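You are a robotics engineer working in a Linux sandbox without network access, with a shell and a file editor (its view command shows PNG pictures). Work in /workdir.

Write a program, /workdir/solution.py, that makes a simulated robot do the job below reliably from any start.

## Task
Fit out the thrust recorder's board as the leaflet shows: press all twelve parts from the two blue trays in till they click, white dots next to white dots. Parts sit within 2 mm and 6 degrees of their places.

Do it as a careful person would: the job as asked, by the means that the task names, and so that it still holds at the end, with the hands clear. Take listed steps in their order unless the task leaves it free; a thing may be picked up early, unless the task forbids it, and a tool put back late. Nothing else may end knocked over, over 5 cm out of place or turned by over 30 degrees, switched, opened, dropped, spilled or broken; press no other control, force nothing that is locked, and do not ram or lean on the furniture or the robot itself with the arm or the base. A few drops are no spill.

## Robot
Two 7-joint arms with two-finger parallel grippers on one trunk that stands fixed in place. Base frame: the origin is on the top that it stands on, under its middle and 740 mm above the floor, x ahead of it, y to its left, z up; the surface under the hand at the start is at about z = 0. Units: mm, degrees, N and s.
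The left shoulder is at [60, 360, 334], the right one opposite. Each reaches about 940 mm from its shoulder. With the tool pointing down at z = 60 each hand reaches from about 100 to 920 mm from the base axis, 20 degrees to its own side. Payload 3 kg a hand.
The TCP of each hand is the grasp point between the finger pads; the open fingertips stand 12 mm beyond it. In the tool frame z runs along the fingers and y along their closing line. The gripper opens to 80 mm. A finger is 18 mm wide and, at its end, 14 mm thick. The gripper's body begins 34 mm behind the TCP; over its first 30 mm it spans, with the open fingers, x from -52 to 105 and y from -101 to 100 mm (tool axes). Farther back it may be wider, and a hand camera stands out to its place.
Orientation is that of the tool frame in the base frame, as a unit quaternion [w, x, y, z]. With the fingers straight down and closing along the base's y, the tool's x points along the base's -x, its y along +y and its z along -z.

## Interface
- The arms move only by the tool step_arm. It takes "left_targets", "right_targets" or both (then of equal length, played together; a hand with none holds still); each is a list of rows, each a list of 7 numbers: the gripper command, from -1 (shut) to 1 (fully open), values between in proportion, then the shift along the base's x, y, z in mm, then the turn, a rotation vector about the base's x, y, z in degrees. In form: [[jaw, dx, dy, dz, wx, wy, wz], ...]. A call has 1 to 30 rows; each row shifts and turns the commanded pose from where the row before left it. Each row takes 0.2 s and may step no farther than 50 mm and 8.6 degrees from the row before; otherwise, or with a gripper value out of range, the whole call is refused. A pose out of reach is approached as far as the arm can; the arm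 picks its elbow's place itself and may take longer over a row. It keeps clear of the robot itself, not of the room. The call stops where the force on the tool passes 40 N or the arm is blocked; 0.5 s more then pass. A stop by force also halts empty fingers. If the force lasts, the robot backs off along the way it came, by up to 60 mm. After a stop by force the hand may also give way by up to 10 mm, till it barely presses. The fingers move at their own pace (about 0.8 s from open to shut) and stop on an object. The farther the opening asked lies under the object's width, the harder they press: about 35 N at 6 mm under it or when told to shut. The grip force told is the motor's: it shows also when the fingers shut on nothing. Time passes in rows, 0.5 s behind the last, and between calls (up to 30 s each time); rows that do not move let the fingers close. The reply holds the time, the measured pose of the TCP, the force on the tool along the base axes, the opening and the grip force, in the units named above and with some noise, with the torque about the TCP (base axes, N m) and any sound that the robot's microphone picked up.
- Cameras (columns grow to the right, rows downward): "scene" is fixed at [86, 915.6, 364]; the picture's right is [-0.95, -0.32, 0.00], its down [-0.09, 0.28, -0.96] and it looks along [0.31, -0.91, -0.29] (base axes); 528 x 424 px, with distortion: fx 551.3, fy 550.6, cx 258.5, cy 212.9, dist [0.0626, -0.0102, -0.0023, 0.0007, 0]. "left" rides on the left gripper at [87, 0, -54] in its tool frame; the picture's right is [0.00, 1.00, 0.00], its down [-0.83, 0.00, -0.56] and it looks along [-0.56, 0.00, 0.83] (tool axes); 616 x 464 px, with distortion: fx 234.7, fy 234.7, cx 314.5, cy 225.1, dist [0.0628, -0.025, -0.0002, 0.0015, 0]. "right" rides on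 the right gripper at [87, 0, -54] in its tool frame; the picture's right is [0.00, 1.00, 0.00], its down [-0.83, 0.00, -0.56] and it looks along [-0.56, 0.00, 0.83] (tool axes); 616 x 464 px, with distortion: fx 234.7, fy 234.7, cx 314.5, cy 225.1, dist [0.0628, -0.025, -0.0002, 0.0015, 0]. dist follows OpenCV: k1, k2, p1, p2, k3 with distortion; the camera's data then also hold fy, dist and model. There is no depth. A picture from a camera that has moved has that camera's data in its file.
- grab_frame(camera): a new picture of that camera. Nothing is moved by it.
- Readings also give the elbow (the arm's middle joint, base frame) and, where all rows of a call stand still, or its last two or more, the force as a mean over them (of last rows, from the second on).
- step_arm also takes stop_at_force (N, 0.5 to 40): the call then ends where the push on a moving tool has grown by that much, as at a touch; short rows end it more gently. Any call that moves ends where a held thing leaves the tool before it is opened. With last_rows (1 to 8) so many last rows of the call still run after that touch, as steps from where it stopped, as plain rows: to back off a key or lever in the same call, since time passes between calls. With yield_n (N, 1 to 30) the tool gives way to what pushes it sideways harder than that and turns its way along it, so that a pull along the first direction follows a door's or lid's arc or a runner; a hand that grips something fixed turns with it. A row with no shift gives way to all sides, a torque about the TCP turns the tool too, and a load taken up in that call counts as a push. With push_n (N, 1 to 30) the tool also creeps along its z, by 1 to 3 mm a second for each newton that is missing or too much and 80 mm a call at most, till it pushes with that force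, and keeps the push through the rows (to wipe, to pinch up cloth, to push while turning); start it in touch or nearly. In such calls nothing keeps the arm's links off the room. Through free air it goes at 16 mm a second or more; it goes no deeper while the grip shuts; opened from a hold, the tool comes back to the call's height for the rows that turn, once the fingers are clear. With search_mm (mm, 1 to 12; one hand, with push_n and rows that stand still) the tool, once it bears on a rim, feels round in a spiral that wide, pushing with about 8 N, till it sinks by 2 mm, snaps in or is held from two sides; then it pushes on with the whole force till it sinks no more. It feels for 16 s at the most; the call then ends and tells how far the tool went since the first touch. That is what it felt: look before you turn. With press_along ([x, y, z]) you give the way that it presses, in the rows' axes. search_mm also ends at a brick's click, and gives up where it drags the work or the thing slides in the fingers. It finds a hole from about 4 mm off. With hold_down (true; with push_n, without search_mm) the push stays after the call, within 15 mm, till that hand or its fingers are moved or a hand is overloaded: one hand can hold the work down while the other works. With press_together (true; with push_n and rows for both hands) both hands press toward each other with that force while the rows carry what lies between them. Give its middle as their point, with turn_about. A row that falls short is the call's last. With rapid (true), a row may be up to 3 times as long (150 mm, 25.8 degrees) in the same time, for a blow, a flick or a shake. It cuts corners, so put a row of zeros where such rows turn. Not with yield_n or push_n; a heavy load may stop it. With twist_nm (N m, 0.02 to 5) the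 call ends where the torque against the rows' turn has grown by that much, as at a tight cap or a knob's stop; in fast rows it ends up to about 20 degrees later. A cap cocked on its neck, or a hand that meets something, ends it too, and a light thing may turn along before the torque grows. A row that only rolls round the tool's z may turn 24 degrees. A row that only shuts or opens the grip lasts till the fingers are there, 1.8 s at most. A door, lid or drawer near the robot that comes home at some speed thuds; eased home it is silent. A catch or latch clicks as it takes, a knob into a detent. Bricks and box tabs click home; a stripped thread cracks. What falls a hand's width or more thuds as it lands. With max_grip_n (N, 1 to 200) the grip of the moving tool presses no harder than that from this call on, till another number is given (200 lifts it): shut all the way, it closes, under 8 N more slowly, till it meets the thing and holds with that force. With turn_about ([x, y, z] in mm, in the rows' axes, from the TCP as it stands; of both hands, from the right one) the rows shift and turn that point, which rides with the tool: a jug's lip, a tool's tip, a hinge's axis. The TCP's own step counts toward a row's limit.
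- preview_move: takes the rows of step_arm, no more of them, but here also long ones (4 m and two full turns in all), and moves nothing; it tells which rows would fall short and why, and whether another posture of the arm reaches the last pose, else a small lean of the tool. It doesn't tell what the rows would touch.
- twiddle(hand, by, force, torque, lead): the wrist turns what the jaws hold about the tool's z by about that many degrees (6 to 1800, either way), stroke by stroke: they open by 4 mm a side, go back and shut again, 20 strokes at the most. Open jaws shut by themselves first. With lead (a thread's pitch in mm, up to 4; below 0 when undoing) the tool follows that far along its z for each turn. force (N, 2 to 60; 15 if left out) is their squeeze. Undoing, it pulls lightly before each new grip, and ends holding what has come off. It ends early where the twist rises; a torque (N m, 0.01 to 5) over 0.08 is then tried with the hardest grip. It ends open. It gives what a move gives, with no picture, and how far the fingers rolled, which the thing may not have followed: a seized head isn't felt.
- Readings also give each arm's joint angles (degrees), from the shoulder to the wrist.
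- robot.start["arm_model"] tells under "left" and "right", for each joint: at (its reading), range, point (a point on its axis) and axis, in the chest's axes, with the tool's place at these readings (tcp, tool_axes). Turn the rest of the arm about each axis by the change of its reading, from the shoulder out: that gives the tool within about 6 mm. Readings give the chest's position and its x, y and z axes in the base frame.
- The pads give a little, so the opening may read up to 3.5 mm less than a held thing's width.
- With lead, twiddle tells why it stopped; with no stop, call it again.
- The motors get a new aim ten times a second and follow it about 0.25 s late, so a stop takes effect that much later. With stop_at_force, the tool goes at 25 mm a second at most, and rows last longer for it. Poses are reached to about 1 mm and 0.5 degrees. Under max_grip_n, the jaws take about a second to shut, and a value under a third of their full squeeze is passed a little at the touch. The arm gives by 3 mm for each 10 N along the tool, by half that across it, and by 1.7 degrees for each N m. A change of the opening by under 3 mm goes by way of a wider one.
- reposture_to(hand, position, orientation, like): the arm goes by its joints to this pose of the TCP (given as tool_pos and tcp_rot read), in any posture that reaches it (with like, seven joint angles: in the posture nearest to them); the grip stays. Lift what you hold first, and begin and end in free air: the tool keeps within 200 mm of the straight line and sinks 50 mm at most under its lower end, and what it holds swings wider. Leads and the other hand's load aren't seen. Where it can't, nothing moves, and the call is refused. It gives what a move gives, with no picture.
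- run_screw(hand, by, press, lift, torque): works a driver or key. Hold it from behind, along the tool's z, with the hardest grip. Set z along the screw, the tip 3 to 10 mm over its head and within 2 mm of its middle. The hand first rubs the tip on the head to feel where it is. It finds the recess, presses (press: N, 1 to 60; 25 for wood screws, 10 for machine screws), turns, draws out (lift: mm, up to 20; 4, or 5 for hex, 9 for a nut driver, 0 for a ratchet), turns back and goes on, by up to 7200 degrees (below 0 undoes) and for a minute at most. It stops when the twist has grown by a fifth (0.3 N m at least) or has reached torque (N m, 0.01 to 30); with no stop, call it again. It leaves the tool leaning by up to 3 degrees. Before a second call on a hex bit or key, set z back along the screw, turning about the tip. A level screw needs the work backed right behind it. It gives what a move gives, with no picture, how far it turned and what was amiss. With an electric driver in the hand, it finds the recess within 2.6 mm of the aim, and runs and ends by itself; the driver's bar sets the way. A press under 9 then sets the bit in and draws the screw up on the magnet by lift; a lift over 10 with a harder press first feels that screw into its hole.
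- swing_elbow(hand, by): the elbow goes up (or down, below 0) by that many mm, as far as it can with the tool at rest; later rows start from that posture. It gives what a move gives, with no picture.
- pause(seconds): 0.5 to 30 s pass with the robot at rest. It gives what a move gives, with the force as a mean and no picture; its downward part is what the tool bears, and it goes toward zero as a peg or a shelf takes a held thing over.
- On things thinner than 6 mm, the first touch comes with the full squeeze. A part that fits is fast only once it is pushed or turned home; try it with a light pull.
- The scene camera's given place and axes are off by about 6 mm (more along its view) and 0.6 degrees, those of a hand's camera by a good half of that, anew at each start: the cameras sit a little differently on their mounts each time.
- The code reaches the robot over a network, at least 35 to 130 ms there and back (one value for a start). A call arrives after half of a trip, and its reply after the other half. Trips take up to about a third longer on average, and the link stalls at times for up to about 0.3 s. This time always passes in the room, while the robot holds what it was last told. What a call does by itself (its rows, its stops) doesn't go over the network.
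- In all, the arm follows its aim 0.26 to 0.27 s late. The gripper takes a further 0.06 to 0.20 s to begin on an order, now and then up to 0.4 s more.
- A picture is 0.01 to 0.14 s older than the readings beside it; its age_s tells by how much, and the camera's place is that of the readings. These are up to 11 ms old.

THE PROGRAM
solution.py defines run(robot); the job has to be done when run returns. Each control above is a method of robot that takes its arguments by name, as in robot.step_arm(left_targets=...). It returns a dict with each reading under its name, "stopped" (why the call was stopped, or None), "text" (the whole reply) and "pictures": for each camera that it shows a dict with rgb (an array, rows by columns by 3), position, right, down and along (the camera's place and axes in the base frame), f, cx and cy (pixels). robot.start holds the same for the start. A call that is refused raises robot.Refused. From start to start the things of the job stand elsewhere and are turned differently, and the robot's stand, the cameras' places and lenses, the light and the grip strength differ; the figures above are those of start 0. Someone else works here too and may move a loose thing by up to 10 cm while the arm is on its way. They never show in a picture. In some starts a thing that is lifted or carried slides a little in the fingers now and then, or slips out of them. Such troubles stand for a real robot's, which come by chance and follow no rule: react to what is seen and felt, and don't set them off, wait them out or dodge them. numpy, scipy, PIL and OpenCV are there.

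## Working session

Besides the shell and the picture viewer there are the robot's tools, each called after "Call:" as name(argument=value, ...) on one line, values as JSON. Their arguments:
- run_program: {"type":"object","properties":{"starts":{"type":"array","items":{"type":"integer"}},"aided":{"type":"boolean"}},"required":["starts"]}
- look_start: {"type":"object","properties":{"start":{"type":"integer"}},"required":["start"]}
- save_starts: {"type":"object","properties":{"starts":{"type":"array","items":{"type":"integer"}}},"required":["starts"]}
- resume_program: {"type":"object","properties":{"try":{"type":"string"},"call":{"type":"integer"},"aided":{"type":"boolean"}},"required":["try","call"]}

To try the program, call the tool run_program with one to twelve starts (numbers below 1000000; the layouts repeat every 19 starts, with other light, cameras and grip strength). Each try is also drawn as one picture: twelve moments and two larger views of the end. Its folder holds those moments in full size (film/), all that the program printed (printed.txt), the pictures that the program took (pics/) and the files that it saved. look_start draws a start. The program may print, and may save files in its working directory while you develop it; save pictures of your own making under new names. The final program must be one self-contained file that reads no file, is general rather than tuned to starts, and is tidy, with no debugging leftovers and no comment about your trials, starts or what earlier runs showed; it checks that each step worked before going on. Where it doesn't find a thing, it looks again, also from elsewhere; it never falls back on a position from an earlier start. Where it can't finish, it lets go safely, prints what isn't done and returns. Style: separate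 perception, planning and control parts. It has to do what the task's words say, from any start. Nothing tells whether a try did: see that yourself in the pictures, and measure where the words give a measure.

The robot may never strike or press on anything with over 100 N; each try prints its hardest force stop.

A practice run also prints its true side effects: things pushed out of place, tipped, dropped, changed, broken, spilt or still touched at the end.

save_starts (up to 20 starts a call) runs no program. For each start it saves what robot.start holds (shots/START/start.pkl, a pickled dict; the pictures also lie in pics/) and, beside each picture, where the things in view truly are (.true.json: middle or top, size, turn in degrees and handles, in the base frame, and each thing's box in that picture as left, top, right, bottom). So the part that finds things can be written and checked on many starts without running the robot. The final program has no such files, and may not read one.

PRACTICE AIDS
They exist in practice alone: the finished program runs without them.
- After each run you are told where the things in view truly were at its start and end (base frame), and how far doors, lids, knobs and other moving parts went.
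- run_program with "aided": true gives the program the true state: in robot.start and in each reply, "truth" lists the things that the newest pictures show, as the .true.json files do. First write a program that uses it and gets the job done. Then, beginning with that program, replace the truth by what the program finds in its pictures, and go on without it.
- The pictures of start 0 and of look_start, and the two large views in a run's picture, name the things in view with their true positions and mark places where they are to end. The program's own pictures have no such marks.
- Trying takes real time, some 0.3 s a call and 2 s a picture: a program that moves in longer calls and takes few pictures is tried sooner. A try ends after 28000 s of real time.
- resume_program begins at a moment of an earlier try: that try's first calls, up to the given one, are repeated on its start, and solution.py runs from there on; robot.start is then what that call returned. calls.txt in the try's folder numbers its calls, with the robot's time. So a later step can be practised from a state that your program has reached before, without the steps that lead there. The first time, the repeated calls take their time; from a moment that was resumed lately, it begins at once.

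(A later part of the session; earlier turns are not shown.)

```bash
cd /workdir; cat src/o_holds.py src/p_plans.py
```

```text
# ======================================================================================================================
# Planning: how to hold a part
# ======================================================================================================================

class Hold:
    """A way to hold a part from one side: the tool's pose in its frame, the width held and the opening to come with."""

    def __init__(self, side, tool, width, play, cost):
        self.side, self.tool, self.width, self.cost = side, tool, width, cost
        self.opening = int(round(width + 2 * play))


def extent(kind, direction):
    """Half the size of a part's body along a direction of its own frame."""
    half = np.ptp(kind.body, axis=0) / 2
    if kind.is_round:
        return half[0] * norm(direction[:2]) + half[2] * abs(direction[2])
    return half @ abs(direction)


def upper_side(kind, pose):
    """The side of a part that faces up, as a direction in its own frame."""
    up = pose.R[2]
    if kind.is_round and abs(up[2]) < .7:
        return unit(up * [1, 1, 0])
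    axis = abs(up * [1, 1, 1 + .6 * kind.is_flat]).argmax()
    return np.eye(3)[axis] * np.sign(up[axis])


def closing_lines(kind, side):
    """The directions in which the fingers can close when they come from that side."""
    if abs(side[2]) > .7:
        return [rot(Z * turn)[:, 1] for turn in range(0, 360, 15 if kind.is_round else 90)]
    return [np.cross(side, Z), np.cross(Z, side), Z, -Z]


def hold_at(kind, side, line, bite, slide=0., tilt=0., play=4., cost=0.):
    """Fingers that come from a side, close along a line and reach `bite` past the body's near face."""
    across = np.cross(side, line)
    turn = np.array([across, line, -side]).T @ rot(-Y * tilt)
    lowest_corner = FINGER_REACH * abs(turn[:, 2] @ side) + FINGER_WIDTH / 2 * abs(turn[:, 0] @ side)
    place = (kind.body.mean(0) + side * (extent(kind, side) - bite + lowest_corner)
             + across * (slide - 9 * turn[:, 2] @ across))
    width = 2 * extent(kind, line)
    if abs(line[2]) > .7:
        place, width = place - Z * (kind.body[:, 2].mean() - kind.height / 2), kind.height
    return Hold(side, Pose(place, turn), width, play, cost)


def bites(kind, side):
    """How far the fingers may reach down a part, the firmest first."""
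    if kind.is_flat and abs(side[2]) > .7:
        return [3.4] if side[2] > 0 else [4.3, 2.6]
    full = 2 * extent(kind, side) - (1.5 if abs(side[2]) > .7 else .9)
    shallow = (9.5,) if kind.is_round and abs(side[2]) < .7 else (6.5, 3.8)
    return [min(full, 12.)] + [bite for bite in shallow if bite < full - 1]


def holds(kind, side, tilts, farthest):
    """The holds on a part from one side with these tilts, off its middle by so much at most; the best first."""
    found = []
    for line in closing_lines(kind, side):
        room = extent(kind, np.cross(side, line))
        steps = [step for step in (3, 6, 9, 13) if step <= min(farthest, room + 2 * (not kind.is_round))]
        for (rank, bite), slide, tilt, play in itertools.product(enumerate(bites(kind, side)), [0] + steps + [-step for step in steps],
                                                                 tilts, (4., 2.)):
            cost = (rank + abs(slide) / 4 + abs(tilt) / 12 + (4 - play) / 1.5 + 4 * (abs(line[2]) > .7)
                    + (extent(kind, line) > room + 1) * (2 if room < 4 else .5))
            deeper = kind.is_flat * (side[2] > .7) * min(abs(tilt) / 12, 3)
            found.append(hold_at(kind, side, line, bite + deeper, slide, tilt, play, cost))
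    return sorted(found, key=lambda hold: hold.cost)


def handover_holds(kind, side):
    """Pairs of holds for turning a part pins-down: one hand has it from the given side, the other takes it from above."""
    pairs, half = [], extent(kind, Z)
    for line, flip, play in itertools.product(closing_lines(kind, side), (1, -1), (4., 2.)):
        if abs(line[2]) > .7:
            continue
        cost = (4 - play) / 1.5
        if kind.is_flat:
            givers = [hold_at(kind, side, line, bite, play=play) for bite in bites(kind, side)] * int(side[2] < -.7)
            taker = hold_at(kind, Z, flip * np.cross(Z, line), bites(kind, Z)[0])
        else:
            taker = hold_at(kind, Z, flip * line, half - .5)
            if side[2] < -.7:
                givers = [hold_at(kind, side, line, half - 1, play=play)]
            else:
                camera_up = np.cross(side, line)[2]
                givers = [hold_at(kind, side, line, bites(kind, side)[0], -camera_up * (FINGER_WIDTH / 2 + 1), play=play)]
                cost += 2 * (camera_up > 0) + (taker.tool.R[:, 0] @ side > 0)
        for rank, giver in enumerate(givers):
            if HAND_BOXES.at(giver.tool).gap(HAND_BOXES.at(taker.tool)) > 2:
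                giver.cost = cost + rank
                pairs.append((giver, taker))
    return sorted(pairs, key=lambda pair: pair[0].cost)


def meeting_poses(giver_hand, giver, taker):
    """Poses of a part in mid-air at which the two hands, leaning toward each other, could both hold it."""
    one, two = -giver.tool.R[:, 2], -taker.tool.R[:, 2]
    toward = unit(one - two)
    if norm(one + two) > .5:
        ups, heights = [unit(one + two)], (140, 220)
    else:
        cameras = giver.tool.R[:, 0] + taker.tool.R[:, 0]
        ups, heights = [unit(cameras if norm(cameras) > .5 else giver.tool.R[:, 0]) * sign for sign in (1, -1)], (200, 300)
    for spin, z, x, up in itertools.product((0, 25, -25, 50, -50), heights, (400, 350, 300), ups):
        outward = rot(Z * spin) @ Y * side_of(giver_hand)
        turn = np.array([outward, Z, np.cross(outward, Z)]).T @ np.array([toward, up, np.cross(toward, up)])
        yield Pose([x, 0, z], turn)


# ======================================================================================================================
# Planning: what to do with a part. Each function gives its choices, the best first; the arm's reach is asked later.
# ======================================================================================================================

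def approach(tool):
    """The poses by which a hand leaves a part that it has gripped: straight up, then back along its fingers."""
    lifted = tool.shifted(16 * Z)
    return [lifted, lifted.shifted(26 * unit(Z - tool.R[:, 2]))]


def room_for(tool, opening, obstacles, floor=0.):
    """How much room the open hand has at a pose and on its way there; below zero if it would touch something."""
    body = hand_boxes(opening)
    if body.at(tool).bottom() < floor + .3:
        return -1.
    room = body.at(tool).gap(obstacles)
    return room if room < 0 else min([room] + [body.at(pose).gap(obstacles) for pose in approach(tool)])


def tightness(room):
    return np.inf if room < .4 else max(0., 3 - room) * .7


def pick_choices(scene, part, options):
    """Those of the holds that a hand can take on a part where it lies: (cost, hand, hold)."""
    obstacles, floor = scene.obstacles(part), lowest(part.kind, part.pose)
    choices, counts = [], collections.Counter()
    for hold in options:
        tool, turn = part.pose @ hold.tool, tuple(hold.tool.R.round(2).flat)
        strains = {hand: strain(hand, tool) for hand in SHOULDERS}
        if counts[turn] < 6 and min(strains.values()) < np.inf and tool.R[2, 2] < -.5:
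            cost = hold.cost + tightness(room_for(tool, hold.opening, obstacles, floor))
            counts[turn] += cost < np.inf
            choices += [(cost + strains[hand], hand, hold) for hand in SHOULDERS if cost + strains[hand] < np.inf]
    return sorted(choices, key=first)


def one_of_each_turn(choices):
    """The best choice for each hand and each way of turning it."""
    best = {}
    for choice in sorted(choices, key=first):
        best.setdefault((choice[1], *choice[2].tool.R.round(2).flat), choice)
    return [choice[1:] for choice in best.values()]


def seat_choices(scene, socket, hand, grip, opening, coming_from=None):
    """The poses of the part, in the board's frame, at which a hand with that grip can seat it: (cost, pose)."""
    obstacles = scene.obstacles(socket)
    choices = []
    for spin in socket.kind.spins():
        seat = socket.seat @ Pose(R=spin)
        tool = scene.board @ seat @ grip.inv()
        cost = strain(hand, tool)
        if cost < np.inf:
            swing = abs(wrist_turn(hand, tool) - wrist_turn(hand, coming_from or tool))
            choices.append((cost + swing / 150 + tightness(room_for(tool, opening, obstacles) + .5), seat))
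    return sorted((choice for choice in choices if choice[0] < np.inf), key=first)


def direct_plans(scene, part, socket, liked):
    """Ways for one hand to take an upright part and seat it: (hand, hold, the tool's pose at the socket)."""
    plans = []
    for cost, hand, hold in pick_choices(scene, part, holds(part.kind, Z, (0, 12, -12), 3))[:60]:
        for more, seat in seat_choices(scene, socket, hand, hold.tool.inv(), hold.opening)[:1]:
            plans.append((cost + more + .7 * (hand != liked), hand, hold, scene.board @ seat @ hold.tool))
    return one_of_each_turn(plans)[:12]


def handover_plans(scene, part, socket):
    """Ways to turn a part pins-down between the hands: (first hand, its hold, the other's hold, where they meet, seats)."""
    pairs = dict(handover_holds(part.kind, upper_side(part.kind, part.pose)))
    obstacles, plans = scene.obstacles(part), []
    for cost, hand, giver in pick_choices(scene, part, list(pairs)):
        taker, other = pairs[giver], other_hand(hand)
        seats = seat_choices(scene, socket, other, taker.tool.inv(), taker.opening)[:1]
        if not seats and not (part.kind.is_flat or part.kind.is_round or part.kind is RELAY):
            continue
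        meetings = (meeting for meeting in meeting_poses(hand, giver, taker) if all(
            abs(wrist_turn(name, meeting @ hold.tool)) < WRIST_RANGE
            and (hand_boxes(hold.opening) + HAND_BOXES.at(Pose([-20, 0, -80]))).at(meeting @ hold.tool).gap(obstacles) > 8
            for name, hold in ((hand, giver), (other, taker))))
        ends = [scene.board @ seat @ taker.tool for _, seat in seats]
        for rank, meeting in enumerate(itertools.islice(meetings, 0, 24, 3)):
            plans.append((cost + (seats[0][0] if seats else 4) + rank, hand, giver, taker, meeting, ends))
    return [plan[1:] for plan in sorted(plans, key=first)[:40]]


def move_plans(scene, part):
    """Any way at all to take a part, so as to put it down where there is more room: (hand, hold)."""
    options = holds(part.kind, upper_side(part.kind, part.pose), (0, 15, -15, 30, -30, 45, -45), 13)
    return one_of_each_turn(pick_choices(scene, part, options))[:30]


def resting_tools(scene, hand, tool, kind, grip, hold):
    """Poses of the tool at which a held part lies level at a roomy place, with the side up that the hand came from."""
    rest = least_turn(hold.side, Z) if hold.side[2] > -.7 else rot(X * 180)
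    obstacles, spots = scene.obstacles(), []
    for x, y in itertools.product(range(190, 470, 20), range(-330, 340, 20)):
        spot = np.array([x, y + scene.board.p[1] / 2, 0.])
        if (Boxes.column(spot, kind.radius + 24, 0, 50) + Boxes.column(spot, 115, 55, 130)).gap(obstacles, 1.) > 0:
            spots.append((sum(easiest_strain(name, spot) for name in SHOULDERS) + norm((spot - tool.p)[:2]) / 300, spot))
    for _, spot in sorted(spots, key=first)[:40:4]:
        choices = []
        for turn in range(0, 360, 45):
            lying = Pose(R=rot(Z * (heading(scene.board.R[:, 0]) + turn)) @ rest)
            lying = lying.shifted(spot - lying(kind.shape.middle) * FLAT[:3] + Z * (scene.floor_at(spot) - lowest(kind, lying)))
            goal = lying @ grip.inv()
            if room_for(goal, hold.opening + 4, obstacles, -5) > 3:
                choices.append((strain(hand, goal) + abs(wrist_turn(hand, goal)) / 100 + abs(wrap(turn)) / 200, goal))
        yield from (goal for cost, goal in sorted(choices, key=first)[:2] if cost < np.inf)


def drag_plans(scene, part):
    """Ways to draw a part out of a corner under the shut fingertips: (hand, the tool's pose on the part, the shift)."""
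    obstacles, own = scene.obstacles(part), part.boxes()
    top = part.pose(part.kind.shape.corners)[:, 2].max()
    middle = np.r_[part.pose(part.kind.body.mean(0))[:2], top]
    nearest = min(SHOULDERS.values(), key=lambda shoulder: norm(shoulder - middle))
    shifts = []
    for turn in range(0, 360, 15):
        shift = rot(Z * turn) @ X * 28
        rooms = [own.at(Pose(share * shift)).gap(obstacles, 20.) for share in (0, .3, .6, 1)]
        if min(rooms[1:]) > min(rooms[0], 1.) - .5:
            outward = unit((middle - nearest) * FLAT[:3]) @ shift * (norm((middle - nearest)[:2]) < 270)
            shifts.append((rooms[-1] + outward, shift))
    plans = []
    for rank, (_, shift) in enumerate(sorted(shifts, key=first, reverse=True)[:3]):
        for yaw, tilt, roll, ahead in itertools.product(range(0, 360, 30), (0, -25, -45, 25, 45), (0, 25, -25), (0, 6)):
            turn = hand_turn(yaw, tilt, roll)
            tips = rectangle(FINGER_REACH * Z, FINGER_WIDTH / 2 * X, FINGER_THICKNESS * Y) @ turn.T
            tool = Pose(middle + ahead * unit(shift) - tips[tips[:, 2] < tips[:, 2].min() + 1].mean(0), turn)
            strains = {hand: strain(hand, tool) for hand in SHOULDERS}
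            if min(strains.values()) < np.inf and min(room_for(pose, 0, obstacles) for pose in (tool, tool.shifted(shift))) > .2:
                plans += [(strains[hand] + rank / 2 + abs(tilt) / 15 + abs(roll) / 8 + ahead / 4, hand, tool, shift)
                          for hand in SHOULDERS if strains[hand] < np.inf]
    return [plan[1:] for plan in sorted(plans, key=first)[:120:2]]


def pushing_tools(scene, socket, hand, top):
    """Poses at which the shut fingertips rest on the middle of a socket's place, at that height above the table."""
    obstacles, choices = scene.obstacles(socket), []
    for turn in range(0, 360, 90):
        tool = scene.board @ Pose([*socket.seat.p[:2], top + FINGER_REACH], hand_turn(turn))
        choices.append((strain(hand, tool) + tightness(room_for(tool, 0, obstacles)) + turn % 180 / 30, tool))
    return [tool for cost, tool in sorted(choices, key=first) if cost < np.inf]
```

```bash
cd /workdir; cat src/d_view.py src/f_parts.py
```

```text
# ======================================================================================================================
# Perception: pictures, and fitting shapes to them
# ======================================================================================================================

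def blur(image, sigma):
    return cv2.GaussianBlur(image, (0, 0), sigma, borderType=cv2.BORDER_REPLICATE).reshape(image.shape)


def grow(mask, radius):
    kernel = cv2.getStructuringElement(cv2.MORPH_ELLIPSE, (2 * radius + 1, 2 * radius + 1))
    return cv2.dilate(mask.astype(np.uint8), kernel) > 0


def fill_in(image, known):
    """The image with its unknown pixels replaced by the nearby known ones."""
    weight = known.astype(np.float32)[..., None]
    both = np.concatenate([image * weight, weight], axis=2)
    size = (both.shape[1], both.shape[0])
    wide = cv2.resize(blur(cv2.resize(both, None, fx=.25, fy=.25, interpolation=cv2.INTER_AREA), 2.), size)
    mix = blur(both, 1.5) + 3e-3 * wide + 1e-6 * both.mean((0, 1))
    return mix[..., :3] / np.maximum(mix[..., 3:], 1e-12)


class View:
    """A picture freed of lens distortion, with the pose of its camera. `clear` marks the pixels that may be used."""

    lens_maps = {}

    def __init__(self, picture, mount=Pose()):
        u, _, vt = np.linalg.svd(np.array([picture['right'], picture['down'], picture['along']], float).T)
        self.told = Pose(picture['position'], u @ vt)
        self.camera = self.told @ mount
        self.focal = np.array([picture['f'], picture.get('fy', picture['f'])])
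        self.centre = np.array([picture['cx'], picture['cy']])
        self.size = picture['rgb'].shape[:2]
        lens = (*self.focal, *self.centre, *picture.get('dist', np.zeros(5)), *self.size)
        if lens not in self.lens_maps:
            matrix = np.array([[lens[0], 0, lens[2]], [0, lens[1], lens[3]], [0, 0, 1]])
            self.lens_maps[lens] = cv2.initUndistortRectifyMap(matrix, np.array(lens[4:9]), None, matrix,
                                                               self.size[::-1], cv2.CV_32FC1)
        across, down = self.lens_maps[lens]
        self.rgb = cv2.remap(np.ascontiguousarray(picture['rgb']), across, down, cv2.INTER_CUBIC,
                             borderMode=cv2.BORDER_REPLICATE).astype(np.float32) / 255
        self.clear = self.whole = (across > 1) & (across < self.size[1] - 2) & (down > 1) & (down < self.size[0] - 2)

    def mounted(self, mount):
        """The same view, with the camera at another place on its mount."""
        view = copy.copy(self)
        view.camera = self.told @ mount
        return view

    def without(self, shape, pose):
        """The same view, with a shape masked out."""
        view = copy.copy(self)
        view.clear = self.clear & ~grow(self.outline(shape, pose), 4)
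        return view

    def unmasked(self):
        view = copy.copy(self)
        view.clear = self.whole
        return view

    def depth(self, points):
        return (np.asarray(points, float) - self.camera.p) @ self.camera.R[:, 2]

    def project(self, points):
        local = (np.asarray(points, float) - self.camera.p) @ self.camera.R
        return local[..., :2] / np.maximum(local[..., 2:], 1.) * self.focal + self.centre

    def rays(self, pixels):
        """Directions through the pixels, scaled to a depth of one."""
        flat = (np.asarray(pixels, float) - self.centre) / self.focal
        return np.concatenate([flat, np.ones(flat.shape[:-1] + (1,))], axis=-1) @ self.camera.R.T

    def on_level(self, pixels, z):
        rays = self.rays(pixels)
        return self.camera.p + rays * ((z - self.camera.p[2]) / np.minimum(rays[..., 2:], -1e-3))

    def sees(self, points):
        """Which of the points fall on usable pixels."""
        u, v = np.moveaxis(np.round(self.project(points)).astype(int), -1, 0)
        inside = (self.depth(points) > 20) & (u >= 0) & (u < self.size[1]) & (v >= 0) & (v < self.size[0])
        return inside & self.clear[np.clip(v, 0, self.size[0] - 1), np.clip(u, 0, self.size[1] - 1)]

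    def outline(self, shape, pose):
        """The pixels that a shape covers."""
        mask = np.zeros(self.size, np.uint8)
        for low, high in zip(shape.low, shape.high):
            corners = pose(list(itertools.product(*zip(low, high))))
            corners = corners[self.depth(corners) > 5]
            if len(corners) > 2:
                pixels = np.clip(self.project(corners), -9000, 9000)
                cv2.fillConvexPoly(mask, cv2.convexHull(np.round(pixels).astype(np.int32)), 1)
        return mask > 0


class Patch:
    """The piece of a view round one shape. It compares the picture with a drawing of the shape at a given pose."""

    SOFTNESS = .85
    OUTLIER = .07

    def __init__(self, view, shape, pose, margin=12, hidden=None):
        self.view, self.shape = view, shape
        corners = pose(shape.box)
        pixels = view.project(corners)
        self.origin = np.maximum(np.floor(pixels.min(0)) - margin, 0).astype(int)
        end = np.minimum(np.ceil(pixels.max(0)) + margin, view.size[::-1]).astype(int)
        self.usable = bool(view.depth(corners).min() > 20 and (end - self.origin).min() > min(margin, 12) + 4)
        if self.usable:
            self.window = np.s_[self.origin[1]:end[1], self.origin[0]:end[0]]
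            self.image = view.rgb[self.window]
            self.clear = view.clear[self.window] & (True if hidden is None else ~hidden[self.window])
            self.size = self.clear.shape
            self.usable = self.clear.mean() > .15

    def draw(self, pose, fine=1):
        pixels = self.view.project(pose(self.shape.corners)) - self.origin
        return self.shape.draw(pixels, pose.inv()(self.view.camera.p), self.size, fine)

    def cover(self, pose, fine=4):
        """The shades that are in view, and for each how much of each pixel it covers."""
        canvas = self.draw(pose, fine)
        rows, columns = np.nonzero(canvas)
        numbers = canvas[rows, columns]
        shades = np.flatnonzero(np.bincount(numbers, minlength=1))
        cells = ((rows // fine) * self.size[1] + columns // fine) * len(shades) + np.searchsorted(shades, numbers)
        counts = np.bincount(cells, minlength=self.clear.size * len(shades))
        return shades - 1, counts.reshape(*self.size, len(shades)).astype(np.float32) / fine ** 2

    def compare(self, pose, coarse=0., fine=4):
        """Paints the drawing in the colours that suit the picture best; gives what is left over and the edges."""
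        shades, cover = self.cover(pose, fine)
        if not len(shades):
            return None
        behind = fill_in(self.image, self.clear & ~grow(cover.sum(2) > .2, 2 + int(coarse)))
        image = blur(self.image, coarse) if coarse else self.image
        cover = blur(cover, np.hypot(self.SOFTNESS, coarse))
        alpha = cover.sum(2)
        used = (alpha > .01) & ~grow(~self.clear, 1 + int(coarse))
        weights, own = cover[used], (image - (1 - alpha[..., None]) * behind)[used]
        mean = (weights.T @ image[used] + 1e-3) / (weights.sum(0)[:, None] + 2e-3)
        colours = np.linalg.solve(weights.T @ weights + .2 * np.eye(len(shades)), weights.T @ own + .2 * mean)
        painted = cover @ np.clip(colours, 0, 1).astype(np.float32)
        edges = [np.gradient(painted, axis=k)[used] - np.gradient(alpha, axis=k)[used][:, None] * behind[used]
                 for k in (1, 0)]
        return used, own - painted[used], edges

    def surface(self, pose, rays):
        """Roughly where rays meet the shape, or pass it: their first points on the boxes round its solids."""
        eye, local = pose.inv()(self.view.camera.p), rays @ pose.R
        bulky = np.argsort(-np.prod(self.shape.high - self.shape.low, axis=1))[:4]
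        steps = 1 / np.where(abs(local) < 1e-6, 1e-6, local)[:, None]
        one, two = (self.shape.low[bulky] - eye) * steps, (self.shape.high[bulky] - eye) * steps
        enter, leave = np.minimum(one, two).max(2), np.maximum(one, two).min(2)
        miss = np.maximum(enter - leave, 0)
        best = np.argmin(enter + 100 * miss, axis=1)
        depth = np.take_along_axis(enter - miss / 2, best[:, None], 1)
        span = self.view.depth(pose(self.shape.box))
        return self.view.camera.p + rays * np.clip(depth, span.min(), span.max())

    def equations(self, pose, coarse=0.):
        """Normal equations for the twist of the shape that would make the drawing match the picture better."""
        compared = self.compare(pose, coarse, 2 if coarse else 4)
        if compared is None:
            return np.zeros((6, 6)), np.zeros(6)
        used, rest, (du, dv) = compared
        sharp = (du ** 2 + dv ** 2).sum(1) > 1e-4 / (1 + coarse) ** 2
        rest, du, dv = rest[sharp], du[sharp], dv[sharp]
        pixels = np.argwhere(used)[sharp, ::-1] + self.origin
        view = self.view
        points = self.surface(pose, view.rays(pixels))
        flat, axes = (pixels - view.centre) / view.focal, view.camera.R.T
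        flows = [(axes[k] - flat[:, k:k + 1] * axes[2]) * (view.focal[k] / view.depth(points))[:, None] for k in (0, 1)]
        flows = [np.c_[flow, np.radians(np.cross(points - pose.p, flow))] for flow in flows]
        slopes = -(du[:, :, None] * flows[0][:, None] + dv[:, :, None] * flows[1][:, None])
        trust = 1 / np.sqrt(1 + (rest ** 2).sum(1) / self.OUTLIER ** 2) / .1 ** 2
        weighted = (slopes * trust[:, None, None]).reshape(-1, 6)
        return weighted.T @ slopes.reshape(-1, 6), weighted.T @ rest.ravel()

    def guarded_equations(self, pose, coarse=0.):
        """The same, allowing for the shape being a little untrue: above all, one view says little about distance."""
        matrix, pull = self.equations(pose, coarse)
        middle = pose(self.shape.middle)
        ray, doubt, lever = middle - self.view.camera.p, np.diag([.1] * 3 + [1.] * 3) ** 2, np.eye(6)
        doubt[:3, :3] += np.outer(ray, ray) * .025 ** 2
        lever[:3, 3:] = np.radians(skew(middle - pose.p))
        damping = np.linalg.inv(np.eye(6) + matrix @ lever @ doubt @ lever.T)
        return damping @ matrix, damping @ pull


COARSE_TO_FINE = (2., 2., 2., 1., 1., 0., 0., 0., 0.)
FINE = (1., 0., 0., 0.)
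FLAT = np.array([1, 1, 0, 0, 0, 1.])


def align(patches, pose, slack, steps=COARSE_TO_FINE, axes=np.eye(3)):
    """Moves a pose till its drawings match the patches. Slack is how far it may be off, along and about the axes."""
    frame = np.kron(np.eye(2), axes)
    stiffness = frame @ np.diag(1 / np.maximum(slack, 1e-3) ** 2) @ frame.T
    start = pose
    for coarse in steps:
        sums = [patch.guarded_equations(pose, coarse) for patch in patches if patch.usable]
        matrix = stiffness + sum(s[0] for s in sums)
        step = np.linalg.solve(matrix, stiffness @ pose.twist_to(start) + sum(s[1] for s in sums))
        pose = pose.nudged(1.3 * step / max(1, norm(step[:3]) / 2, norm(step[3:]) / 8))
    return pose


# ======================================================================================================================
# Perception: a close look at a part
# ======================================================================================================================

def in_plain_light(view, hidden):
    """A view as it would be in even light, judged by the table and the trays where they are not hidden."""
    red, green, blue = np.moveaxis(view.rgb + 1e-3, -1, 0)
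    wood = (1.1 * green < red) & (red < 1.6 * green) & (.45 * green < blue) & (blue < .85 * green)
    tray = (1.2 * red < blue) & (blue < 1.9 * red) & (1.1 * red < green) & (1.04 * green < blue)
    weight = (((wood | tray) & view.clear & ~hidden) + 1e-4).astype(np.float32)
    level = green / np.where(tray, PAINTS['tray'].colour[1], PAINTS['wood'].colour[1]).astype(np.float32)
    sums = cv2.resize(np.dstack([level * weight, weight]), None, fx=.125, fy=.125, interpolation=cv2.INTER_AREA)
    sums = blur(sums, 3.) + .03 * blur(sums, 12.)
    plain = copy.copy(view)
    plain.rgb = view.rgb / cv2.resize(sums[..., 0] / sums[..., 1], view.size[::-1])[..., None]
    return plain


def rests(kind):
    """The ways in which a part may lie, each with how unlikely it is: on its pins, a side, an end or its head."""
    upright, head = (np.eye(3), 0.), (rot(X * 180), 1.)
    if kind.is_flat:
        return [upright, head] + [(rot(X * 70 * sign), 2.) for sign in (1, -1)]
    if kind.is_round:
        rolls = range(0, kind.key, 90)
        return [upright, head] + [(rot(X * 90) @ rot(Z * roll), .5) for roll in rolls]
    signs = (1, -1) if kind.key == 360 else (1,)
    return [upright, head] + [(rot(axis * 90 * sign), odds) for axis, odds in ((X, 0.), (Y, 1.)) for sign in signs]


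def lowest(kind, pose):
    """The height of a part's lowest point."""
    return float(pose(kind.shape.corners)[:, 2].min())


class Evidence:
    """For the pixels of a patch, how much better each material explains them than what is known to be there."""

    FLOOR = .3

    def __init__(self, patch, known):
        self.patch, self.view, self.maps = patch, patch.view, {}
        self.ground = sum(PAINTS[name].likelihood(patch.image) for name in ('wood', 'tray')) / 2
        for shape, pose in known:
            for material, mask in self.masks(shape, pose).items():
                near = grow(mask, 2)
                self.ground[near] = np.maximum(self.ground[near], PAINTS[material].likelihood(patch.image[near]))

    def masks(self, shape, pose):
        """For each material of a shape, the pixels that it covers."""
        if self.view.depth(pose(shape.box)).min() < 20:
            return {}
        self.patch.shape = shape
        names = sorted(set(shape.materials))
        canvas = np.array([0] + [names.index(name) + 1 for name in shape.materials], np.uint8)[self.patch.draw(pose)]
        seen = np.flatnonzero(np.bincount(canvas.ravel()))
        return {names[number - 1]: canvas == number for number in seen if number}

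    def of(self, material):
        if material not in self.maps:
            odds = (PAINTS[material].likelihood(self.patch.image) + self.FLOOR) / (self.ground + self.FLOOR)
            self.maps[material] = (np.log(odds) * self.patch.clear * (material != 'pin')).astype(np.float32)
        return self.maps[material]

    def scores(self, shape, pose, reach):
        """The evidence for a shape at a pose, for each shift of its drawing by up to so many pixels."""
        total = np.zeros((2 * reach + 1,) * 2, np.float32)
        for material, mask in self.masks(shape, pose).items():
            x, y, width, height = cv2.boundingRect(mask.astype(np.uint8))
            field = np.pad(self.of(material), reach)[y:y + height + 2 * reach, x:x + width + 2 * reach]
            total += cv2.matchTemplate(field, mask[y:y + height, x:x + width].astype(np.float32), cv2.TM_CCORR)
        return total

    def marks(self, kind, pose):
        """The evidence for white dots and dark holes, in light or shade: how they differ from the face round them."""
        masks, total = self.masks(kind.shape, pose), 0.
        for material, measure in (('dot', self.patch.image.min(2) + .03), ('hole', 1 / (self.patch.image.max(2) + .03))):
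            if material in masks and kind.colour in masks:
                mark = masks[material] & self.patch.clear
                ring = masks[kind.colour] & grow(mark, 3) & ~grow(mark, 1)
                if ring.any():
                    total += float(np.clip(np.log(measure[mark] / np.median(measure[ring])) / .04 - 3, -5, 10).sum())
        return total

    def comb(self, shape, pose):
        """The evidence for a plug's pins, which mirror all colours: how they stand out from the gaps between them."""
        pins, *gaps = (self.masks(shape, pose @ Pose(shift * X)).get('pin') for shift in (0, 2.55, -2.55))
        if pins is None or any(gap is None for gap in gaps):
            return 0.
        step = self.patch.image[pins].mean(0) - np.mean([self.patch.image[gap].mean(0) for gap in gaps], axis=0)
        return float(pins.sum() * min(norm(step) / .02, 8))


def gather(views, place, radius, known):
    """The evidence round a place in each of the views that show it."""
    room = Shape([block('', 0, 0, 2 * radius, 2 * radius, -14, 18)])
    return [Evidence(patch, known) for patch in (Patch(view, room, Pose(place), 4) for view in views) if patch.usable]


def weigh(clues, kind, pose):
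    """The evidence for a part at a pose: in all, and for each pixel that it covers."""
    layers = [clue.of(material)[mask & clue.patch.clear] for clue in clues
              for material, mask in clue.masks(kind.shape, pose).items()]
    total = float(sum(layer.sum() for layer in layers))
    details = sum(clue.marks(kind, pose) + (kind is PLUG and clue.comb(kind.shape, pose)) for clue in clues)
    return total + details, total / max(sum(layer.size for layer in layers), 100)


def fit_part(kind, views, pose, slack, steps=COARSE_TO_FINE, axes=np.eye(3)):
    return align([Patch(view, kind.shape, pose) for view in views], pose, np.array(slack, float), steps, axes)


def rough_poses(kind, clues, place, floor, reach):
    """For every way of lying and every turn, the best place near the given one; the likeliest first."""
    shape, span = kind.shape, np.arange(-reach, reach + .1, .7)
    offsets = np.stack(np.meshgrid(span, span, [0, 2, 4, 6.5, 9, 12]), -1).reshape(-1, 3)
    guesses = []
    for rest, odds in rests(kind):
        middle = np.array([*place[:2], floor - lowest(kind, Pose(-rest @ shape.middle, rest))])
        shifts = [np.round(clue.view.project(middle + offsets) - clue.view.project(middle)).astype(int) for clue in clues]
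        for yaw in range(0, kind.key if abs(rest[2, 2]) > .5 else 360, 12):
            turn = rot(Z * yaw) @ rest
            pose, total = Pose(middle - turn @ shape.middle, turn), 0
            for clue, shift in zip(clues, shifts):
                most = abs(shift).max()
                total = total + clue.scores(shape, pose, most)[shift[:, 1] + most, shift[:, 0] + most]
            guesses.append((total.max() * (1 - .03 * odds), odds, pose.shifted(offsets[total.argmax()])))
    return sorted(guesses, key=first, reverse=True)


Finding = collections.namedtuple('Finding', 'kind pose strength margin')


def recognise(kinds, views, place, floor, known, reach=7):
    """Which of the kinds lies near a place, and how, by views in plain light. None if none of them does.

    The finding's strength is its evidence for each pixel, its margin the share by which it beats any other reading.
    """
    clues = gather(views, [*place[:2], floor + 10], max(kind.radius for kind in kinds) + reach, known)
    if len(clues) < min(len(views), 2):
        return None
    found = []
    for kind in kinds:
        starts = []
        for _, odds, pose in rough_poses(kind, clues, place, floor, reach):
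            if len(starts) < 6 and all(kind.turn_between(pose, other) > 35 for other in starts):
                starts.append(pose)
                pose = fit_part(kind, views, pose, [4, 4, 3, .1, .1, 8], (2., 1., 1., 0., 0., 0.))
                found.append((weigh(clues, kind, pose)[0] * (1 - .03 * odds), odds, kind, pose))
    for _, odds, kind, pose in sorted(found, key=first, reverse=True)[:3]:
        tilted = fit_part(kind, views, pose, [4, 4, 4, 15, 15, 8])
        if norm(pose.twist_to(tilted)[3:5]) > 7 + 8 * kind.is_round:
            found.append((weigh(clues, kind, tilted)[0] * (.98 - .03 * odds), odds, kind, tilted))
    evidence, _, kind, pose = max(found, key=first)
    rival = max([0] + [one[0] for one in found if one[2] is not kind or kind.turn_between(one[3], pose) > 45])
    pose = fit_part(kind, views, pose, [4, 4, 3, .1, .1, 30], FINE)
    strength = min(weigh([clue], kind, pose)[1] for clue in clues)
    return Finding(kind, pose, strength, 1 - rival / evidence) if strength > 1.2 else None


def refit(kind, views, pose, known, slack):
    """A part's pose by new views, given a close one; and the strength of the evidence for it in the last view."""
    pose = fit_part(kind, views, pose, slack)
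    return pose, weigh(gather(views[-1:], pose(kind.shape.middle), kind.radius + 3, known), kind, pose)[1]


def find_roll(kind, views, pose):
    """The turn about its own axis that brings a part's dot to where the views show it."""
    clues = gather(views, pose(kind.shape.middle), kind.radius + 3, ())
    return max((Pose(R=rot(Z * roll)) for roll in range(0, kind.key, 10 if kind.is_round else 180)),
               key=lambda turn: sum(clue.marks(kind, pose @ turn) for clue in clues))


def fit_offered(kind, views, pose):
    """A part that the other hand holds out, seen from its top: its pose, and the turn that puts its dot right."""
    pose = fit_part(kind, views, pose, [3, 3, 3, 1.5, 1.5, 1.5], (3., 3.) + COARSE_TO_FINE + FINE)
    facing = find_roll(kind, views, pose)
    if kind.is_round:
        facing = pose.inv() @ fit_part(kind, views, pose @ facing, [.01, .01, .01, .01, .01, 10], FINE, pose.R)
    return pose, facing


def fit_grip(view, kind, grip):
    """A held part's pose in the tool's frame, given the one it had.

    One view tells little about distance, so the part is taken to be as deep in the fingers as before.
    """
    pose = fit_part(kind, [view], view.tool @ grip, [4, 1, .05, .3, .5, .7], (3., 3.) + COARSE_TO_FINE, view.tool.R)
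    return view.tool.inv() @ pose
```

```bash
cd /workdir; cat dev/z_log.py dev/replay.py dev/lib.py dev/t_dump.py dev/lg.sh; ls dev/dump; cat dev/a.log dev/b.log | tail; cat dev/tab.txt | head -60
```

```text
# ---- development only ----
import pickle, time, traceback, os, sys
np.set_printoptions(precision=2,suppress=True,linewidth=200)
REPLAY=globals().get('REPLAY')
LOG=sys.stdout if REPLAY else open('log.txt','w')
class Spy:
    def __init__(s,robot):
        s.r=robot; s.start=robot.start; s.Refused=robot.Refused; s.n=0; s.truth=[]; s.rec=None if REPLAY else open('rec.pkl','wb'); s.t=0; s.note('start',{},robot.start)
    def note(s,name,k,r):
        if isinstance(r,dict):
            s.truth=r.get('truth') or s.truth; s.t=r.get('t',s.t)
            r={**r,'pictures':{c:{**p,'rgb':cv2.imencode('.png',p['rgb'])[1]} for c,p in r.get('pictures',{}).items() if name in('start','grab_frame')}} if s.rec else r
        if s.rec: pickle.dump((name,k,r),s.rec); s.rec.flush()
    def __getattr__(s,n):
        def f(**k):
            s.n+=1
            try: r=getattr(s.r,n)(**k)
            except s.Refused as e: s.note(n,k,str(e)); log('   REFUSED',n,str(e)[:150]); raise
            s.note(n,k,r)
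            if n=='preview_move':
                if 'every row' not in r['text']: log('   pv',r['text'].split()[0],r['text'].split('(row')[-1].replace('(1 is at the shoulder)','').replace(' reaches the last pose','').split('; it does')[0][:110])
            else:
                if r.get('stopped'): log('   stop',str(r['stopped']).replace('the force on the tool changed by as much as was asked','TOUCH').split('; the commanded')[0][11:170])
                for l in r['text'].split('\n'):
                    if l.startswith('heard'): log('  ',l)
            return r
        return f
def log(*a): print('%4d'%SPY.n,*a,file=LOG,flush=True)
def P(p): return '%s y%.0f t%.0f'%(p.p.round(1),yaw_of(p),angle_between(-p.R[:,2],Z))
def truth_near(kind,pose):
    c=pose(kind.shape.middle); T=[t for t in SPY.truth if t['name'].split()[-1] in kind.name or t['name'].split()[1] in kind.name]
    T=[t for t in T if norm(c-t['centre'])<25]
    if not T: return ''
    t=min(T,key=lambda t:norm(c-t['centre'])); return 'TRUE d%s dyaw %.0f tilt %s'%((c-t['centre']).round(1),wrap(heading(pose.R[:,0])-t['yaw']),t['tilt'])
def after(owner,name,tell,before=None):
    old=owner[name] if isinstance(owner,dict) else getattr(owner,name)
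    def new(*a,**k):
        t=time.process_time(); b=before(*a,**k) if before else None
        try: r=old(*a,**k)
        except Setback as e:
            if not hasattr(e,'told'): e.told=1; log('!!! SETBACK in',name,e)
            raise
        s=tell(r,b,*a,**k) if tell else None; t=time.process_time()-t
        if s: log(name,s,'(%.0fs)'%t if t>4 else '')
        return r
    if isinstance(owner,dict): owner[name]=new
    else: setattr(owner,name,new)
G=globals()
after(G,'search_board',lambda r,b,*a:'%.2f %s %.0f'%(r[0],r[1].p.round(),heading(r[1].R[:,0])))
after(G,'calibrate',lambda r,b,v,*a:'%d views %s %s board %s %.1f misfit %.2f'%(len(v),r[0].p,rotvec(r[0].R),r[1].p,heading(r[1].R[:,0]),r[2]))
after(G,'recognise',lambda r,b,k,v,pl,*a:'%dv '%len(v)+('None %s %s'%(k[0].name,pl.round()) if r is None else '%s %s y%.0f up%s low%.1f s%.1f m%.2f %s'%(r.kind.name,r.pose(r.kind.shape.middle).round(1),heading(r.pose.R[:,0]),r.pose.R[2].round(1),lowest(r.kind,r.pose),r.strength,r.margin,truth_near(r.kind,r.pose))))
after(G,'refit',lambda r,b,k,v,p,*a:'%dv %s s%.1f %s'%(len(v),p.twist_to(r[0])[[0,1,2,5]].round(1),r[1],truth_near(k,r[0])))
after(G,'fit_grip',lambda r,b,v,k,g:'%s marks %s %s'%(g.twist_to(r).round(1),[round(sum(c.marks(k,v.tool@r@Pose(R=rot(Z*t))) for c in gather([v],(v.tool@r)(k.shape.middle),k.radius+3,()))) for t in(0,180)],truth_near(k,v.tool@r)))
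after(G,'fit_offered',lambda r,b,k,v,p:'%s facing %.0f'%(p.twist_to(r[0]).round(1),heading(r[1].R[:,0])))
_tb=track_board
def track_board(*a):
    r=_tb(*a); G['LIKE']=r[0]; return r
after(Scout,'follow_board',lambda r,b,s,*a:'%s %.2f %s'%(r,LIKE,b.twist_to(s.scene.board)[[0,1,2,5]].round(1)),lambda s,*a:s.scene.board)
after(Scene,'note_all',lambda r,b,s,o:'leaflet %s trays %s\n      '%(s.leaflet.p.round(),[t.p[:2].round().tolist() for t in s.trays])+' '.join('%s%s%s'%(p.kind.name[:4],p.place[:2].round().astype(int).tolist(),'' if p.is_likely else '?') for p in s.parts))
after(Fitter,'advance',None,lambda s,k:log('=====',k.label,'t=%.0f cpu=%.0f'%(SPY.t,time.process_time())))
after(Fitter,'pick',None,lambda s,h,p,o:log('pick',h,P(p.pose@o.tool),'in part',o.tool.p.round(1),'open',o.opening,'cost %.1f'%o.cost))
after(Fitter,'drag',None,lambda s,h,p,t,sh:log('drag',h,P(t),sh))
after(Fitter,'hand_over',None,lambda s,a,b,t,m:log('hand_over',m.p,P(m@t.tool)))
after(Fitter,'put_down',lambda r,b,s,a:str(s.scene.parts[0].place.round()))
after(Fitter,'make_safe',lambda *a:'done')
after(Scout,'feel_table_height',lambda r,b,s,a:'%.2f'%r)
after(Fitter,'push_home',lambda *a:'ok')
after(Hands,'unwind',lambda r,b,s,a,g:a.name)
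after(Arm,'ease_in',lambda r,b,a,p,*x:'short %.1f off %s F %s'%(r,((a.pose.p-p.p)@p.R).round(1),a.force))
after(Arm,'grip',lambda r,b,a,k,p,h:'w %.1f/%.1f F %s'%(a.width,h.width,a.force))
STEPS=[]
after(Arm,'step',lambda r,b,a,*x:STEPS.append((a.pose.p,a.force)))
after(Arm,'press',lambda r,b,a,g,*x:'%s c%.1f h%.1f %s '%(*r,P(g))+' '.join('%.1f/%.0f'%(p[2]-g.p[2],f[2]) for p,f in STEPS)+' side %s F %s'%(((STEPS[-2][0]-g.p)@g.R)[:2].round(1),(STEPS[-2][1]@g.R)[:2].round()),lambda *a:STEPS.clear())
for _n in('find','get_bearings','survey','confirm','check_seated'): after(Scout,_n,None)
for _n in('fit','seat'): after(Fitter,_n,None)
_run=run
def run(robot):
    global SPY
    SPY=Spy(robot)
    try: _run(SPY)
    except Exception: log(traceback.format_exc()); raise
    log('END t=%.0f cpu=%.0f'%(SPY.t,time.process_time()))
"""replay(run, upto) re-runs the present code on a recorded try; gives the Fitter at that call."""
import lib
lib.REPLAY=True
exec(compile(open('/workdir/dev/z_log.py').read(),'z_log','exec'),lib.__dict__)
from lib import *
class _S: n=0; truth=[]; t=0
lib.SPY=_S(); lib.LOG=open(os.devnull,'w')
class Done(BaseException): pass
def records(run):
    R=[]
    with open(run+'/rec.pkl','rb') as f:
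        while True:
            try: R.append(pickle.load(f))
            except EOFError: return R
def unpack(r): return {**r,'pictures':{c:{**p,'rgb':cv2.imdecode(p['rgb'],1)} for c,p in r['pictures'].items()}}
def rundir(s): return s if '/' in str(s) else sorted(glob.glob(f'/workdir/runs/*_start{s}'))[-1]
class Fake:
    class Refused(Exception): pass
    def __init__(s,run,upto): s.R=records(rundir(run)); s.start=unpack(s.R[0][2]); s.i=0; s.upto=upto
    def __getattr__(s,n):
        def f(**k):
            s.i+=1
            if s.i>s.upto or s.i>=len(s.R): raise Done
            if s.R[s.i][0]!=n: print('DIVERGED at',s.i,n,s.R[s.i][0]); raise Done
            r=s.R[s.i][2]
            if isinstance(r,str): raise s.Refused(r)
            return unpack(r)
        return f
def replay(run,upto=10**9,quiet=True):
    lib.SPY=Spy(Fake(run,upto)); f=Fitter(lib.SPY)
    if not quiet: lib.LOG=sys.stdout
    try: f.work()
    except Done: pass
    return f
def grabbed(run,mount):
    """all views of a recorded run, by call number"""
    R=records(rundir(run)); st=unpack(R[0][2]); V={}; rd=dict(st)
    class Rb:
        start=st
        def grab_frame(s,camera): return s.r
    rb=Rb(); A={h:Arm(rb,h,rd) for h in SHOULDERS}
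    for h in A: A[h].mount=mount[h]
    class Lazy(dict):
        def __missing__(s,n):
            k=n
            while R[k][0]!='step_arm': k-=1
            rd.update(R[k][2]); rb.r=unpack(R[n][2]); v=A[R[n][1]['camera']].look(); v.truth=rb.r.get('truth'); v.width=A[v.hand].width; return v
    return Lazy(),R
def logged(run):
    import re
    L=[l for l in open(rundir(run)+'/log.txt') if ' calibrate ' in l]; R=records(rundir(run)); M={}; B={}
    for l in L:
        a=[np.array(x.split(),float) for x in re.findall(r'\[([^\]]*)\]',l)]; n=int(l.split()[0])
        while R[n][0]!='grab_frame': n-=1
        h=R[n][1]['camera']; M[h]=Pose(a[0],rot(a[1])); B[h]=Pose(a[2],rot(Z*float(l.split(']')[-1].split()[0])))
    return M,B
import glob,pickle,os,sys,time,json
for _f in sorted(glob.glob('/workdir/src/[a-y]_*.py')): exec(compile(open(_f).read(),_f,'exec'))
np.set_printoptions(precision=2,suppress=True,linewidth=170)
def load(f): return pickle.load(open(f,'rb'))
def tile(ims,cols,out='/workdir/dev/v.png'):
    h=max(i.shape[0] for i in ims); w=max(i.shape[1] for i in ims)
    ims=[cv2.copyMakeBorder(i,0,h-i.shape[0],0,w-i.shape[1],0) for i in ims]
    while len(ims)%cols: ims.append(ims[0]*0)
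    cv2.imwrite(out,np.vstack([np.hstack(ims[i:i+cols]) for i in range(0,len(ims),cols)]))
def overlay(patch,pose,px=220,text='',lines=True):
    im=np.clip(patch.image[...,::-1]*255,0,255).astype(np.uint8)
    im=cv2.resize(im,None,fx=4,fy=4,interpolation=cv2.INTER_CUBIC)
    if lines and pose is not None:
        c=patch.draw(pose,4); e=(c!=np.roll(c,1,0))|(c!=np.roll(c,1,1)); im[e]=(255,0,255)
    s=px/max(im.shape[:2]); im=np.ascontiguousarray(cv2.resize(im,None,fx=s,fy=s,interpolation=cv2.INTER_AREA)[::-1,::-1])
    cv2.putText(im,text,(2,11),0,.38,(255,255,255),1); return im
def mounts(run): return {h:(Pose(m[0],m[1]),Pose(m[2],m[3])) for h,m in load(f'{run}/mounts.pkl').items()}
def getview(f,mount=None):
    d=load(f); h=d['hand']
    v=View(d['pic'],mount or mounts(os.path.dirname(f))[h][0]); v.tool=v.told@Pose(*d['eye']).inv(); v.truth=d['truth']; v.hand=h; v.width=d['width']
    v.clear&=~grow(v.outline(Shape(finger_solids(d['width'])+HAND_SOLIDS[:1]),v.tool),4); return v
def u8(im): return np.ascontiguousarray(np.clip(im[...,::-1]*255,0,255).astype(np.uint8))
KN={'amplifier':AMPLIFIER,'current':CURRENT,'processor':PROCESSOR,'clock':CLOCK,'display':DISPLAY,'relay':RELAY,'buzzer':BUZZER,'terminal':PLUG,'fuse':FUSE,'menu':KNOB}
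def fitfile(f):
    n,p,R=load(f); return [k for k in KINDS if k.name==n][0],Pose(p,R)
from replay import *
import lib
D=[]
def wrapf(name):
    old=getattr(lib,name)
    def new(*a,**k):
        r=old(*a,**k); D.append((name,lib.SPY.n,pickle.dumps((a,k,r)),list(lib.SPY.truth))); return r
    setattr(lib,name,new)
s=sys.argv[1]
for n in ('fit_grip','fit_offered','fit_board','recognise','refit'): wrapf(n)
f=replay(s,int(sys.argv[2]))
pickle.dump(D,open(f'dump/{s}.pkl','wb'))
#!/bin/bash
cd /workdir; cut -c1-${2:-200} $(ls -d runs/*_start$1 | tail -1)/log.txt | sed 's/  */ /g; s/\[ /[/g'
err.pkl
== start 0 L [546.2, 105.2, 309.3] R [552.2, -402.7, 261.8] scene [ 86.  915.6 364. ] (424, 528, 3) (464, 616, 3) 234.7 chest [-0.1, 0.0, 333.8]
    recorder carrier board     [356.0, 4.0, 18.0] [216.0, 146.0, 36.0] -94.0 0 [0.0, 36.0]
    blue processor module      [183.0, 145.0, 6.0] [44.0, 19.0, 13.0] 132.0 0 [0.0, 13.0]
    green amplifier module     [452.0, 246.0, 9.0] [30.0, 20.0, 11.0] -74.0 0 [4.0, 15.0]
    green amplifier module     [242.0, -242.0, 5.0] [30.0, 20.0, 11.0] -92.0 0 [0.0, 11.0]
    red current module         [481.0, -83.0, 6.0] [26.0, 18.0, 13.0] 45.0 0 [0.0, 13.0]
    purple clock module        [255.0, 399.0, 6.0] [24.0, 22.0, 13.0] 114.0 0 [0.0, 13.0]
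    teal display module        [479.0, 103.0, 6.0] [42.0, 26.0, 11.0] -38.0 0 [0.0, 11.0]
    orange relay               [471.0, -32.0, 10.0] [19.0, 16.0, 20.0] -156.0 0 [0.0, 21.0]
    black buzzer               [492.0, 25.0, 8.0] [14.0, 14.0, 15.0] 59.0 0 [0.0, 15.0]
    yellow fuse                [346.0, -340.0, 6.0] [19.0, 5.0, 17.0] -39.0 87 [3.0, 9.0]
    green terminal plug        [405.0, -263.0, 10.0] [21.0, 12.0, 20.0] -103.0 90 [4.0, 16.0]
    green terminal plug        [382.0, 196.0, 10.0] [21.0, 12.0, 20.0] 71.0 90 [4.0, 16.0]
    silver menu knob           [205.0, 29.0, 8.0] [18.0, 18.0, 15.0] 47.0 0 [0.0, 15.0]
    thrust recorder leaflet    [615.0, -10.0, 133.0] [420.0, 193.0, 265.0] -90.0 0 [0.0, 265.0]
    blue parts tray            [365.0, -265.0, 7.0] [220.0, 220.0, 14.0] -90.0 0 [0.0, 14.0]
    yellow duster              [341.0, -594.0, 17.0] None None None None
== start 1 L [552.1, 92.8, 301.8] R [496.8, -452.2, 248.6] scene [ -51.7   88.8 1046.2] (424, 528, 3) (464, 616, 3) 234.7 chest [0.1, -0.2, 334.0]
    recorder carrier board     [338.0, -80.0, 18.0] [216.0, 146.0, 36.0] -3.0 0 [0.0, 36.0]
    blue processor module      [278.0, 114.0, 10.0] [44.0, 19.0, 13.0] -102.0 0 [4.0, 17.0]
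    green amplifier module     [323.0, 277.0, 9.0] [30.0, 20.0, 11.0] -118.0 0 [4.0, 15.0]
    green amplifier module     [450.0, -302.0, 9.0] [30.0, 20.0, 11.0] 127.0 0 [4.0, 15.0]
    red current module         [352.0, -407.0, 10.0] [26.0, 18.0, 13.0] 108.0 0 [4.0, 17.0]
    purple clock module        [312.0, 346.0, 6.0] [24.0, 22.0, 13.0] -42.0 0 [0.0, 13.0]
    teal display module        [200.0, 267.0, 6.0] [42.0, 26.0, 11.0] 147.0 0 [0.0, 11.0]
    orange relay               [238.0, -359.0, 10.0] [19.0, 16.0, 20.0] 2.0 0 [0.0, 21.0]
    black buzzer               [462.0, 286.0, 11.0] [14.0, 14.0, 15.0] -166.0 90 [3.0, 19.0]
    yellow fuse                [478.0, -59.0, 9.0] [19.0, 5.0, 17.0] -121.0 0 [0.0, 17.0]
    green terminal plug        [271.0, 45.0, 6.0] [21.0, 12.0, 20.0] -155.0 90 [0.0, 12.0]
    green terminal plug        [316.0, 190.0, 10.0] [21.0, 12.0, 20.0] 34.0 90 [4.0, 16.0]
    silver menu knob           [275.0, -305.0, 12.0] [18.0, 18.0, 15.0] -3.0 0 [4.0, 19.0]
    thrust recorder leaflet    [611.0, -32.0, 133.0] [420.0, 193.0, 265.0] -91.0 0 [0.0, 265.0]
    blue parts tray            [365.0, -315.0, 7.0] [220.0, 220.0, 14.0] -90.0 0 [0.0, 14.0]
    yellow duster              [341.0, -644.0, 17.0] None None None None
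== start 2 L [623.7, 241.7, 296.6] R [593.9, -308.9, 273.4] scene [ -6.1  40.2 988.2] (424, 528, 3) (464, 616, 3) 234.7 chest [0.0, 0.0, 333.9]
    recorder carrier board     [354.0, 6.0, 18.0] [216.0, 146.0, 36.0] -91.0 0 [0.0, 36.0]
    blue processor module      [161.0, 285.0, 6.0] [44.0, 19.0, 13.0] 35.0 0 [0.0, 13.0]
    green amplifier module     [416.0, 196.0, 9.0] [30.0, 20.0, 11.0] 74.0 0 [4.0, 15.0]
    green amplifier module     [308.0, -190.0, 9.0] [30.0, 20.0, 11.0] 138.0 0 [4.0, 15.0]
    red current module         [240.0, -232.0, 6.0] [26.0, 18.0, 13.0] 94.0 0 [0.0, 13.0]
    purple clock module        [305.0, 403.0, 6.0] [24.0, 22.0, 13.0] 153.0 0 [0.0, 13.0]
    teal display module        [528.0, 277.0, 6.0] [42.0, 26.0, 11.0] -166.0 0 [0.0, 11.0]
    orange relay               [418.0, -348.0, 14.0] [19.0, 16.0, 20.0] -87.0 0 [4.0, 25.0]
    black buzzer               [456.0, 8.0, 8.0] [14.0, 14.0, 15.0] -149.0 0 [0.0, 15.0]
    yellow fuse                [365.0, -180.0, 6.0] [19.0, 5.0, 17.0] 140.0 87 [3.0, 9.0]
    green terminal plug        [219.0, -121.0, 6.0] [21.0, 12.0, 20.0] -125.0 90 [0.0, 12.0]
    green terminal plug        [226.0, -54.0, 6.0] [21.0, 12.0, 20.0] -45.0 90 [0.0, 12.0]
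    silver menu knob           [475.0, -127.0, 8.0] [18.0, 18.0, 15.0] -106.0 0 [0.0, 15.0]
    thrust recorder leaflet    [615.0, -10.0, 133.0] [420.0, 193.0, 265.0] -90.0 0 [0.0, 265.0]
    blue parts tray            [361.0, -268.0, 7.0] [220.0, 220.0, 14.0] -90.0 0 [0.0, 14.0]
    blue module tray           [365.0, 245.0, 7.0] [220.0, 220.0, 14.0] -90.0 0 [0.0, 14.0]
== start 3 L [485.1, -7.6, 269.1] R [415.8, -475.4, 345.3] scene [ -93.7 -100.8 1014.1] (424, 528, 3) (464, 616, 3) 234.7 chest [-0.1, -0.1, 334.0]
    recorder carrier board     [338.0, -72.0, 18.0] [216.0, 146.0, 36.0] -84.0 0 [0.0, 36.0]
    blue processor module      [395.0, 181.0, 10.0] [44.0, 19.0, 13.0] 170.0 0 [4.0, 17.0]
    green amplifier module     [234.0, 228.0, 9.0] [30.0, 20.0, 11.0] -22.0 0 [4.0, 15.0]
    green amplifier module     [198.0, -191.0, 5.0] [30.0, 20.0, 11.0] 54.0 0 [0.0, 11.0]
    red current module         [265.0, -320.0, 10.0] [26.0, 18.0, 13.0] 71.0 0 [4.0, 17.0]
    purple clock module        [177.0, -41.0, 6.0] [24.0, 22.0, 13.0] -10.0 0 [0.0, 13.0]
    teal display module        [196.0, 45.0, 6.0] [42.0, 26.0, 11.0] -4.0 0 [0.0, 11.0]
    orange relay               [202.0, -82.0, 10.0] [19.0, 16.0, 20.0] -176.0 0 [0.0, 21.0]
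```

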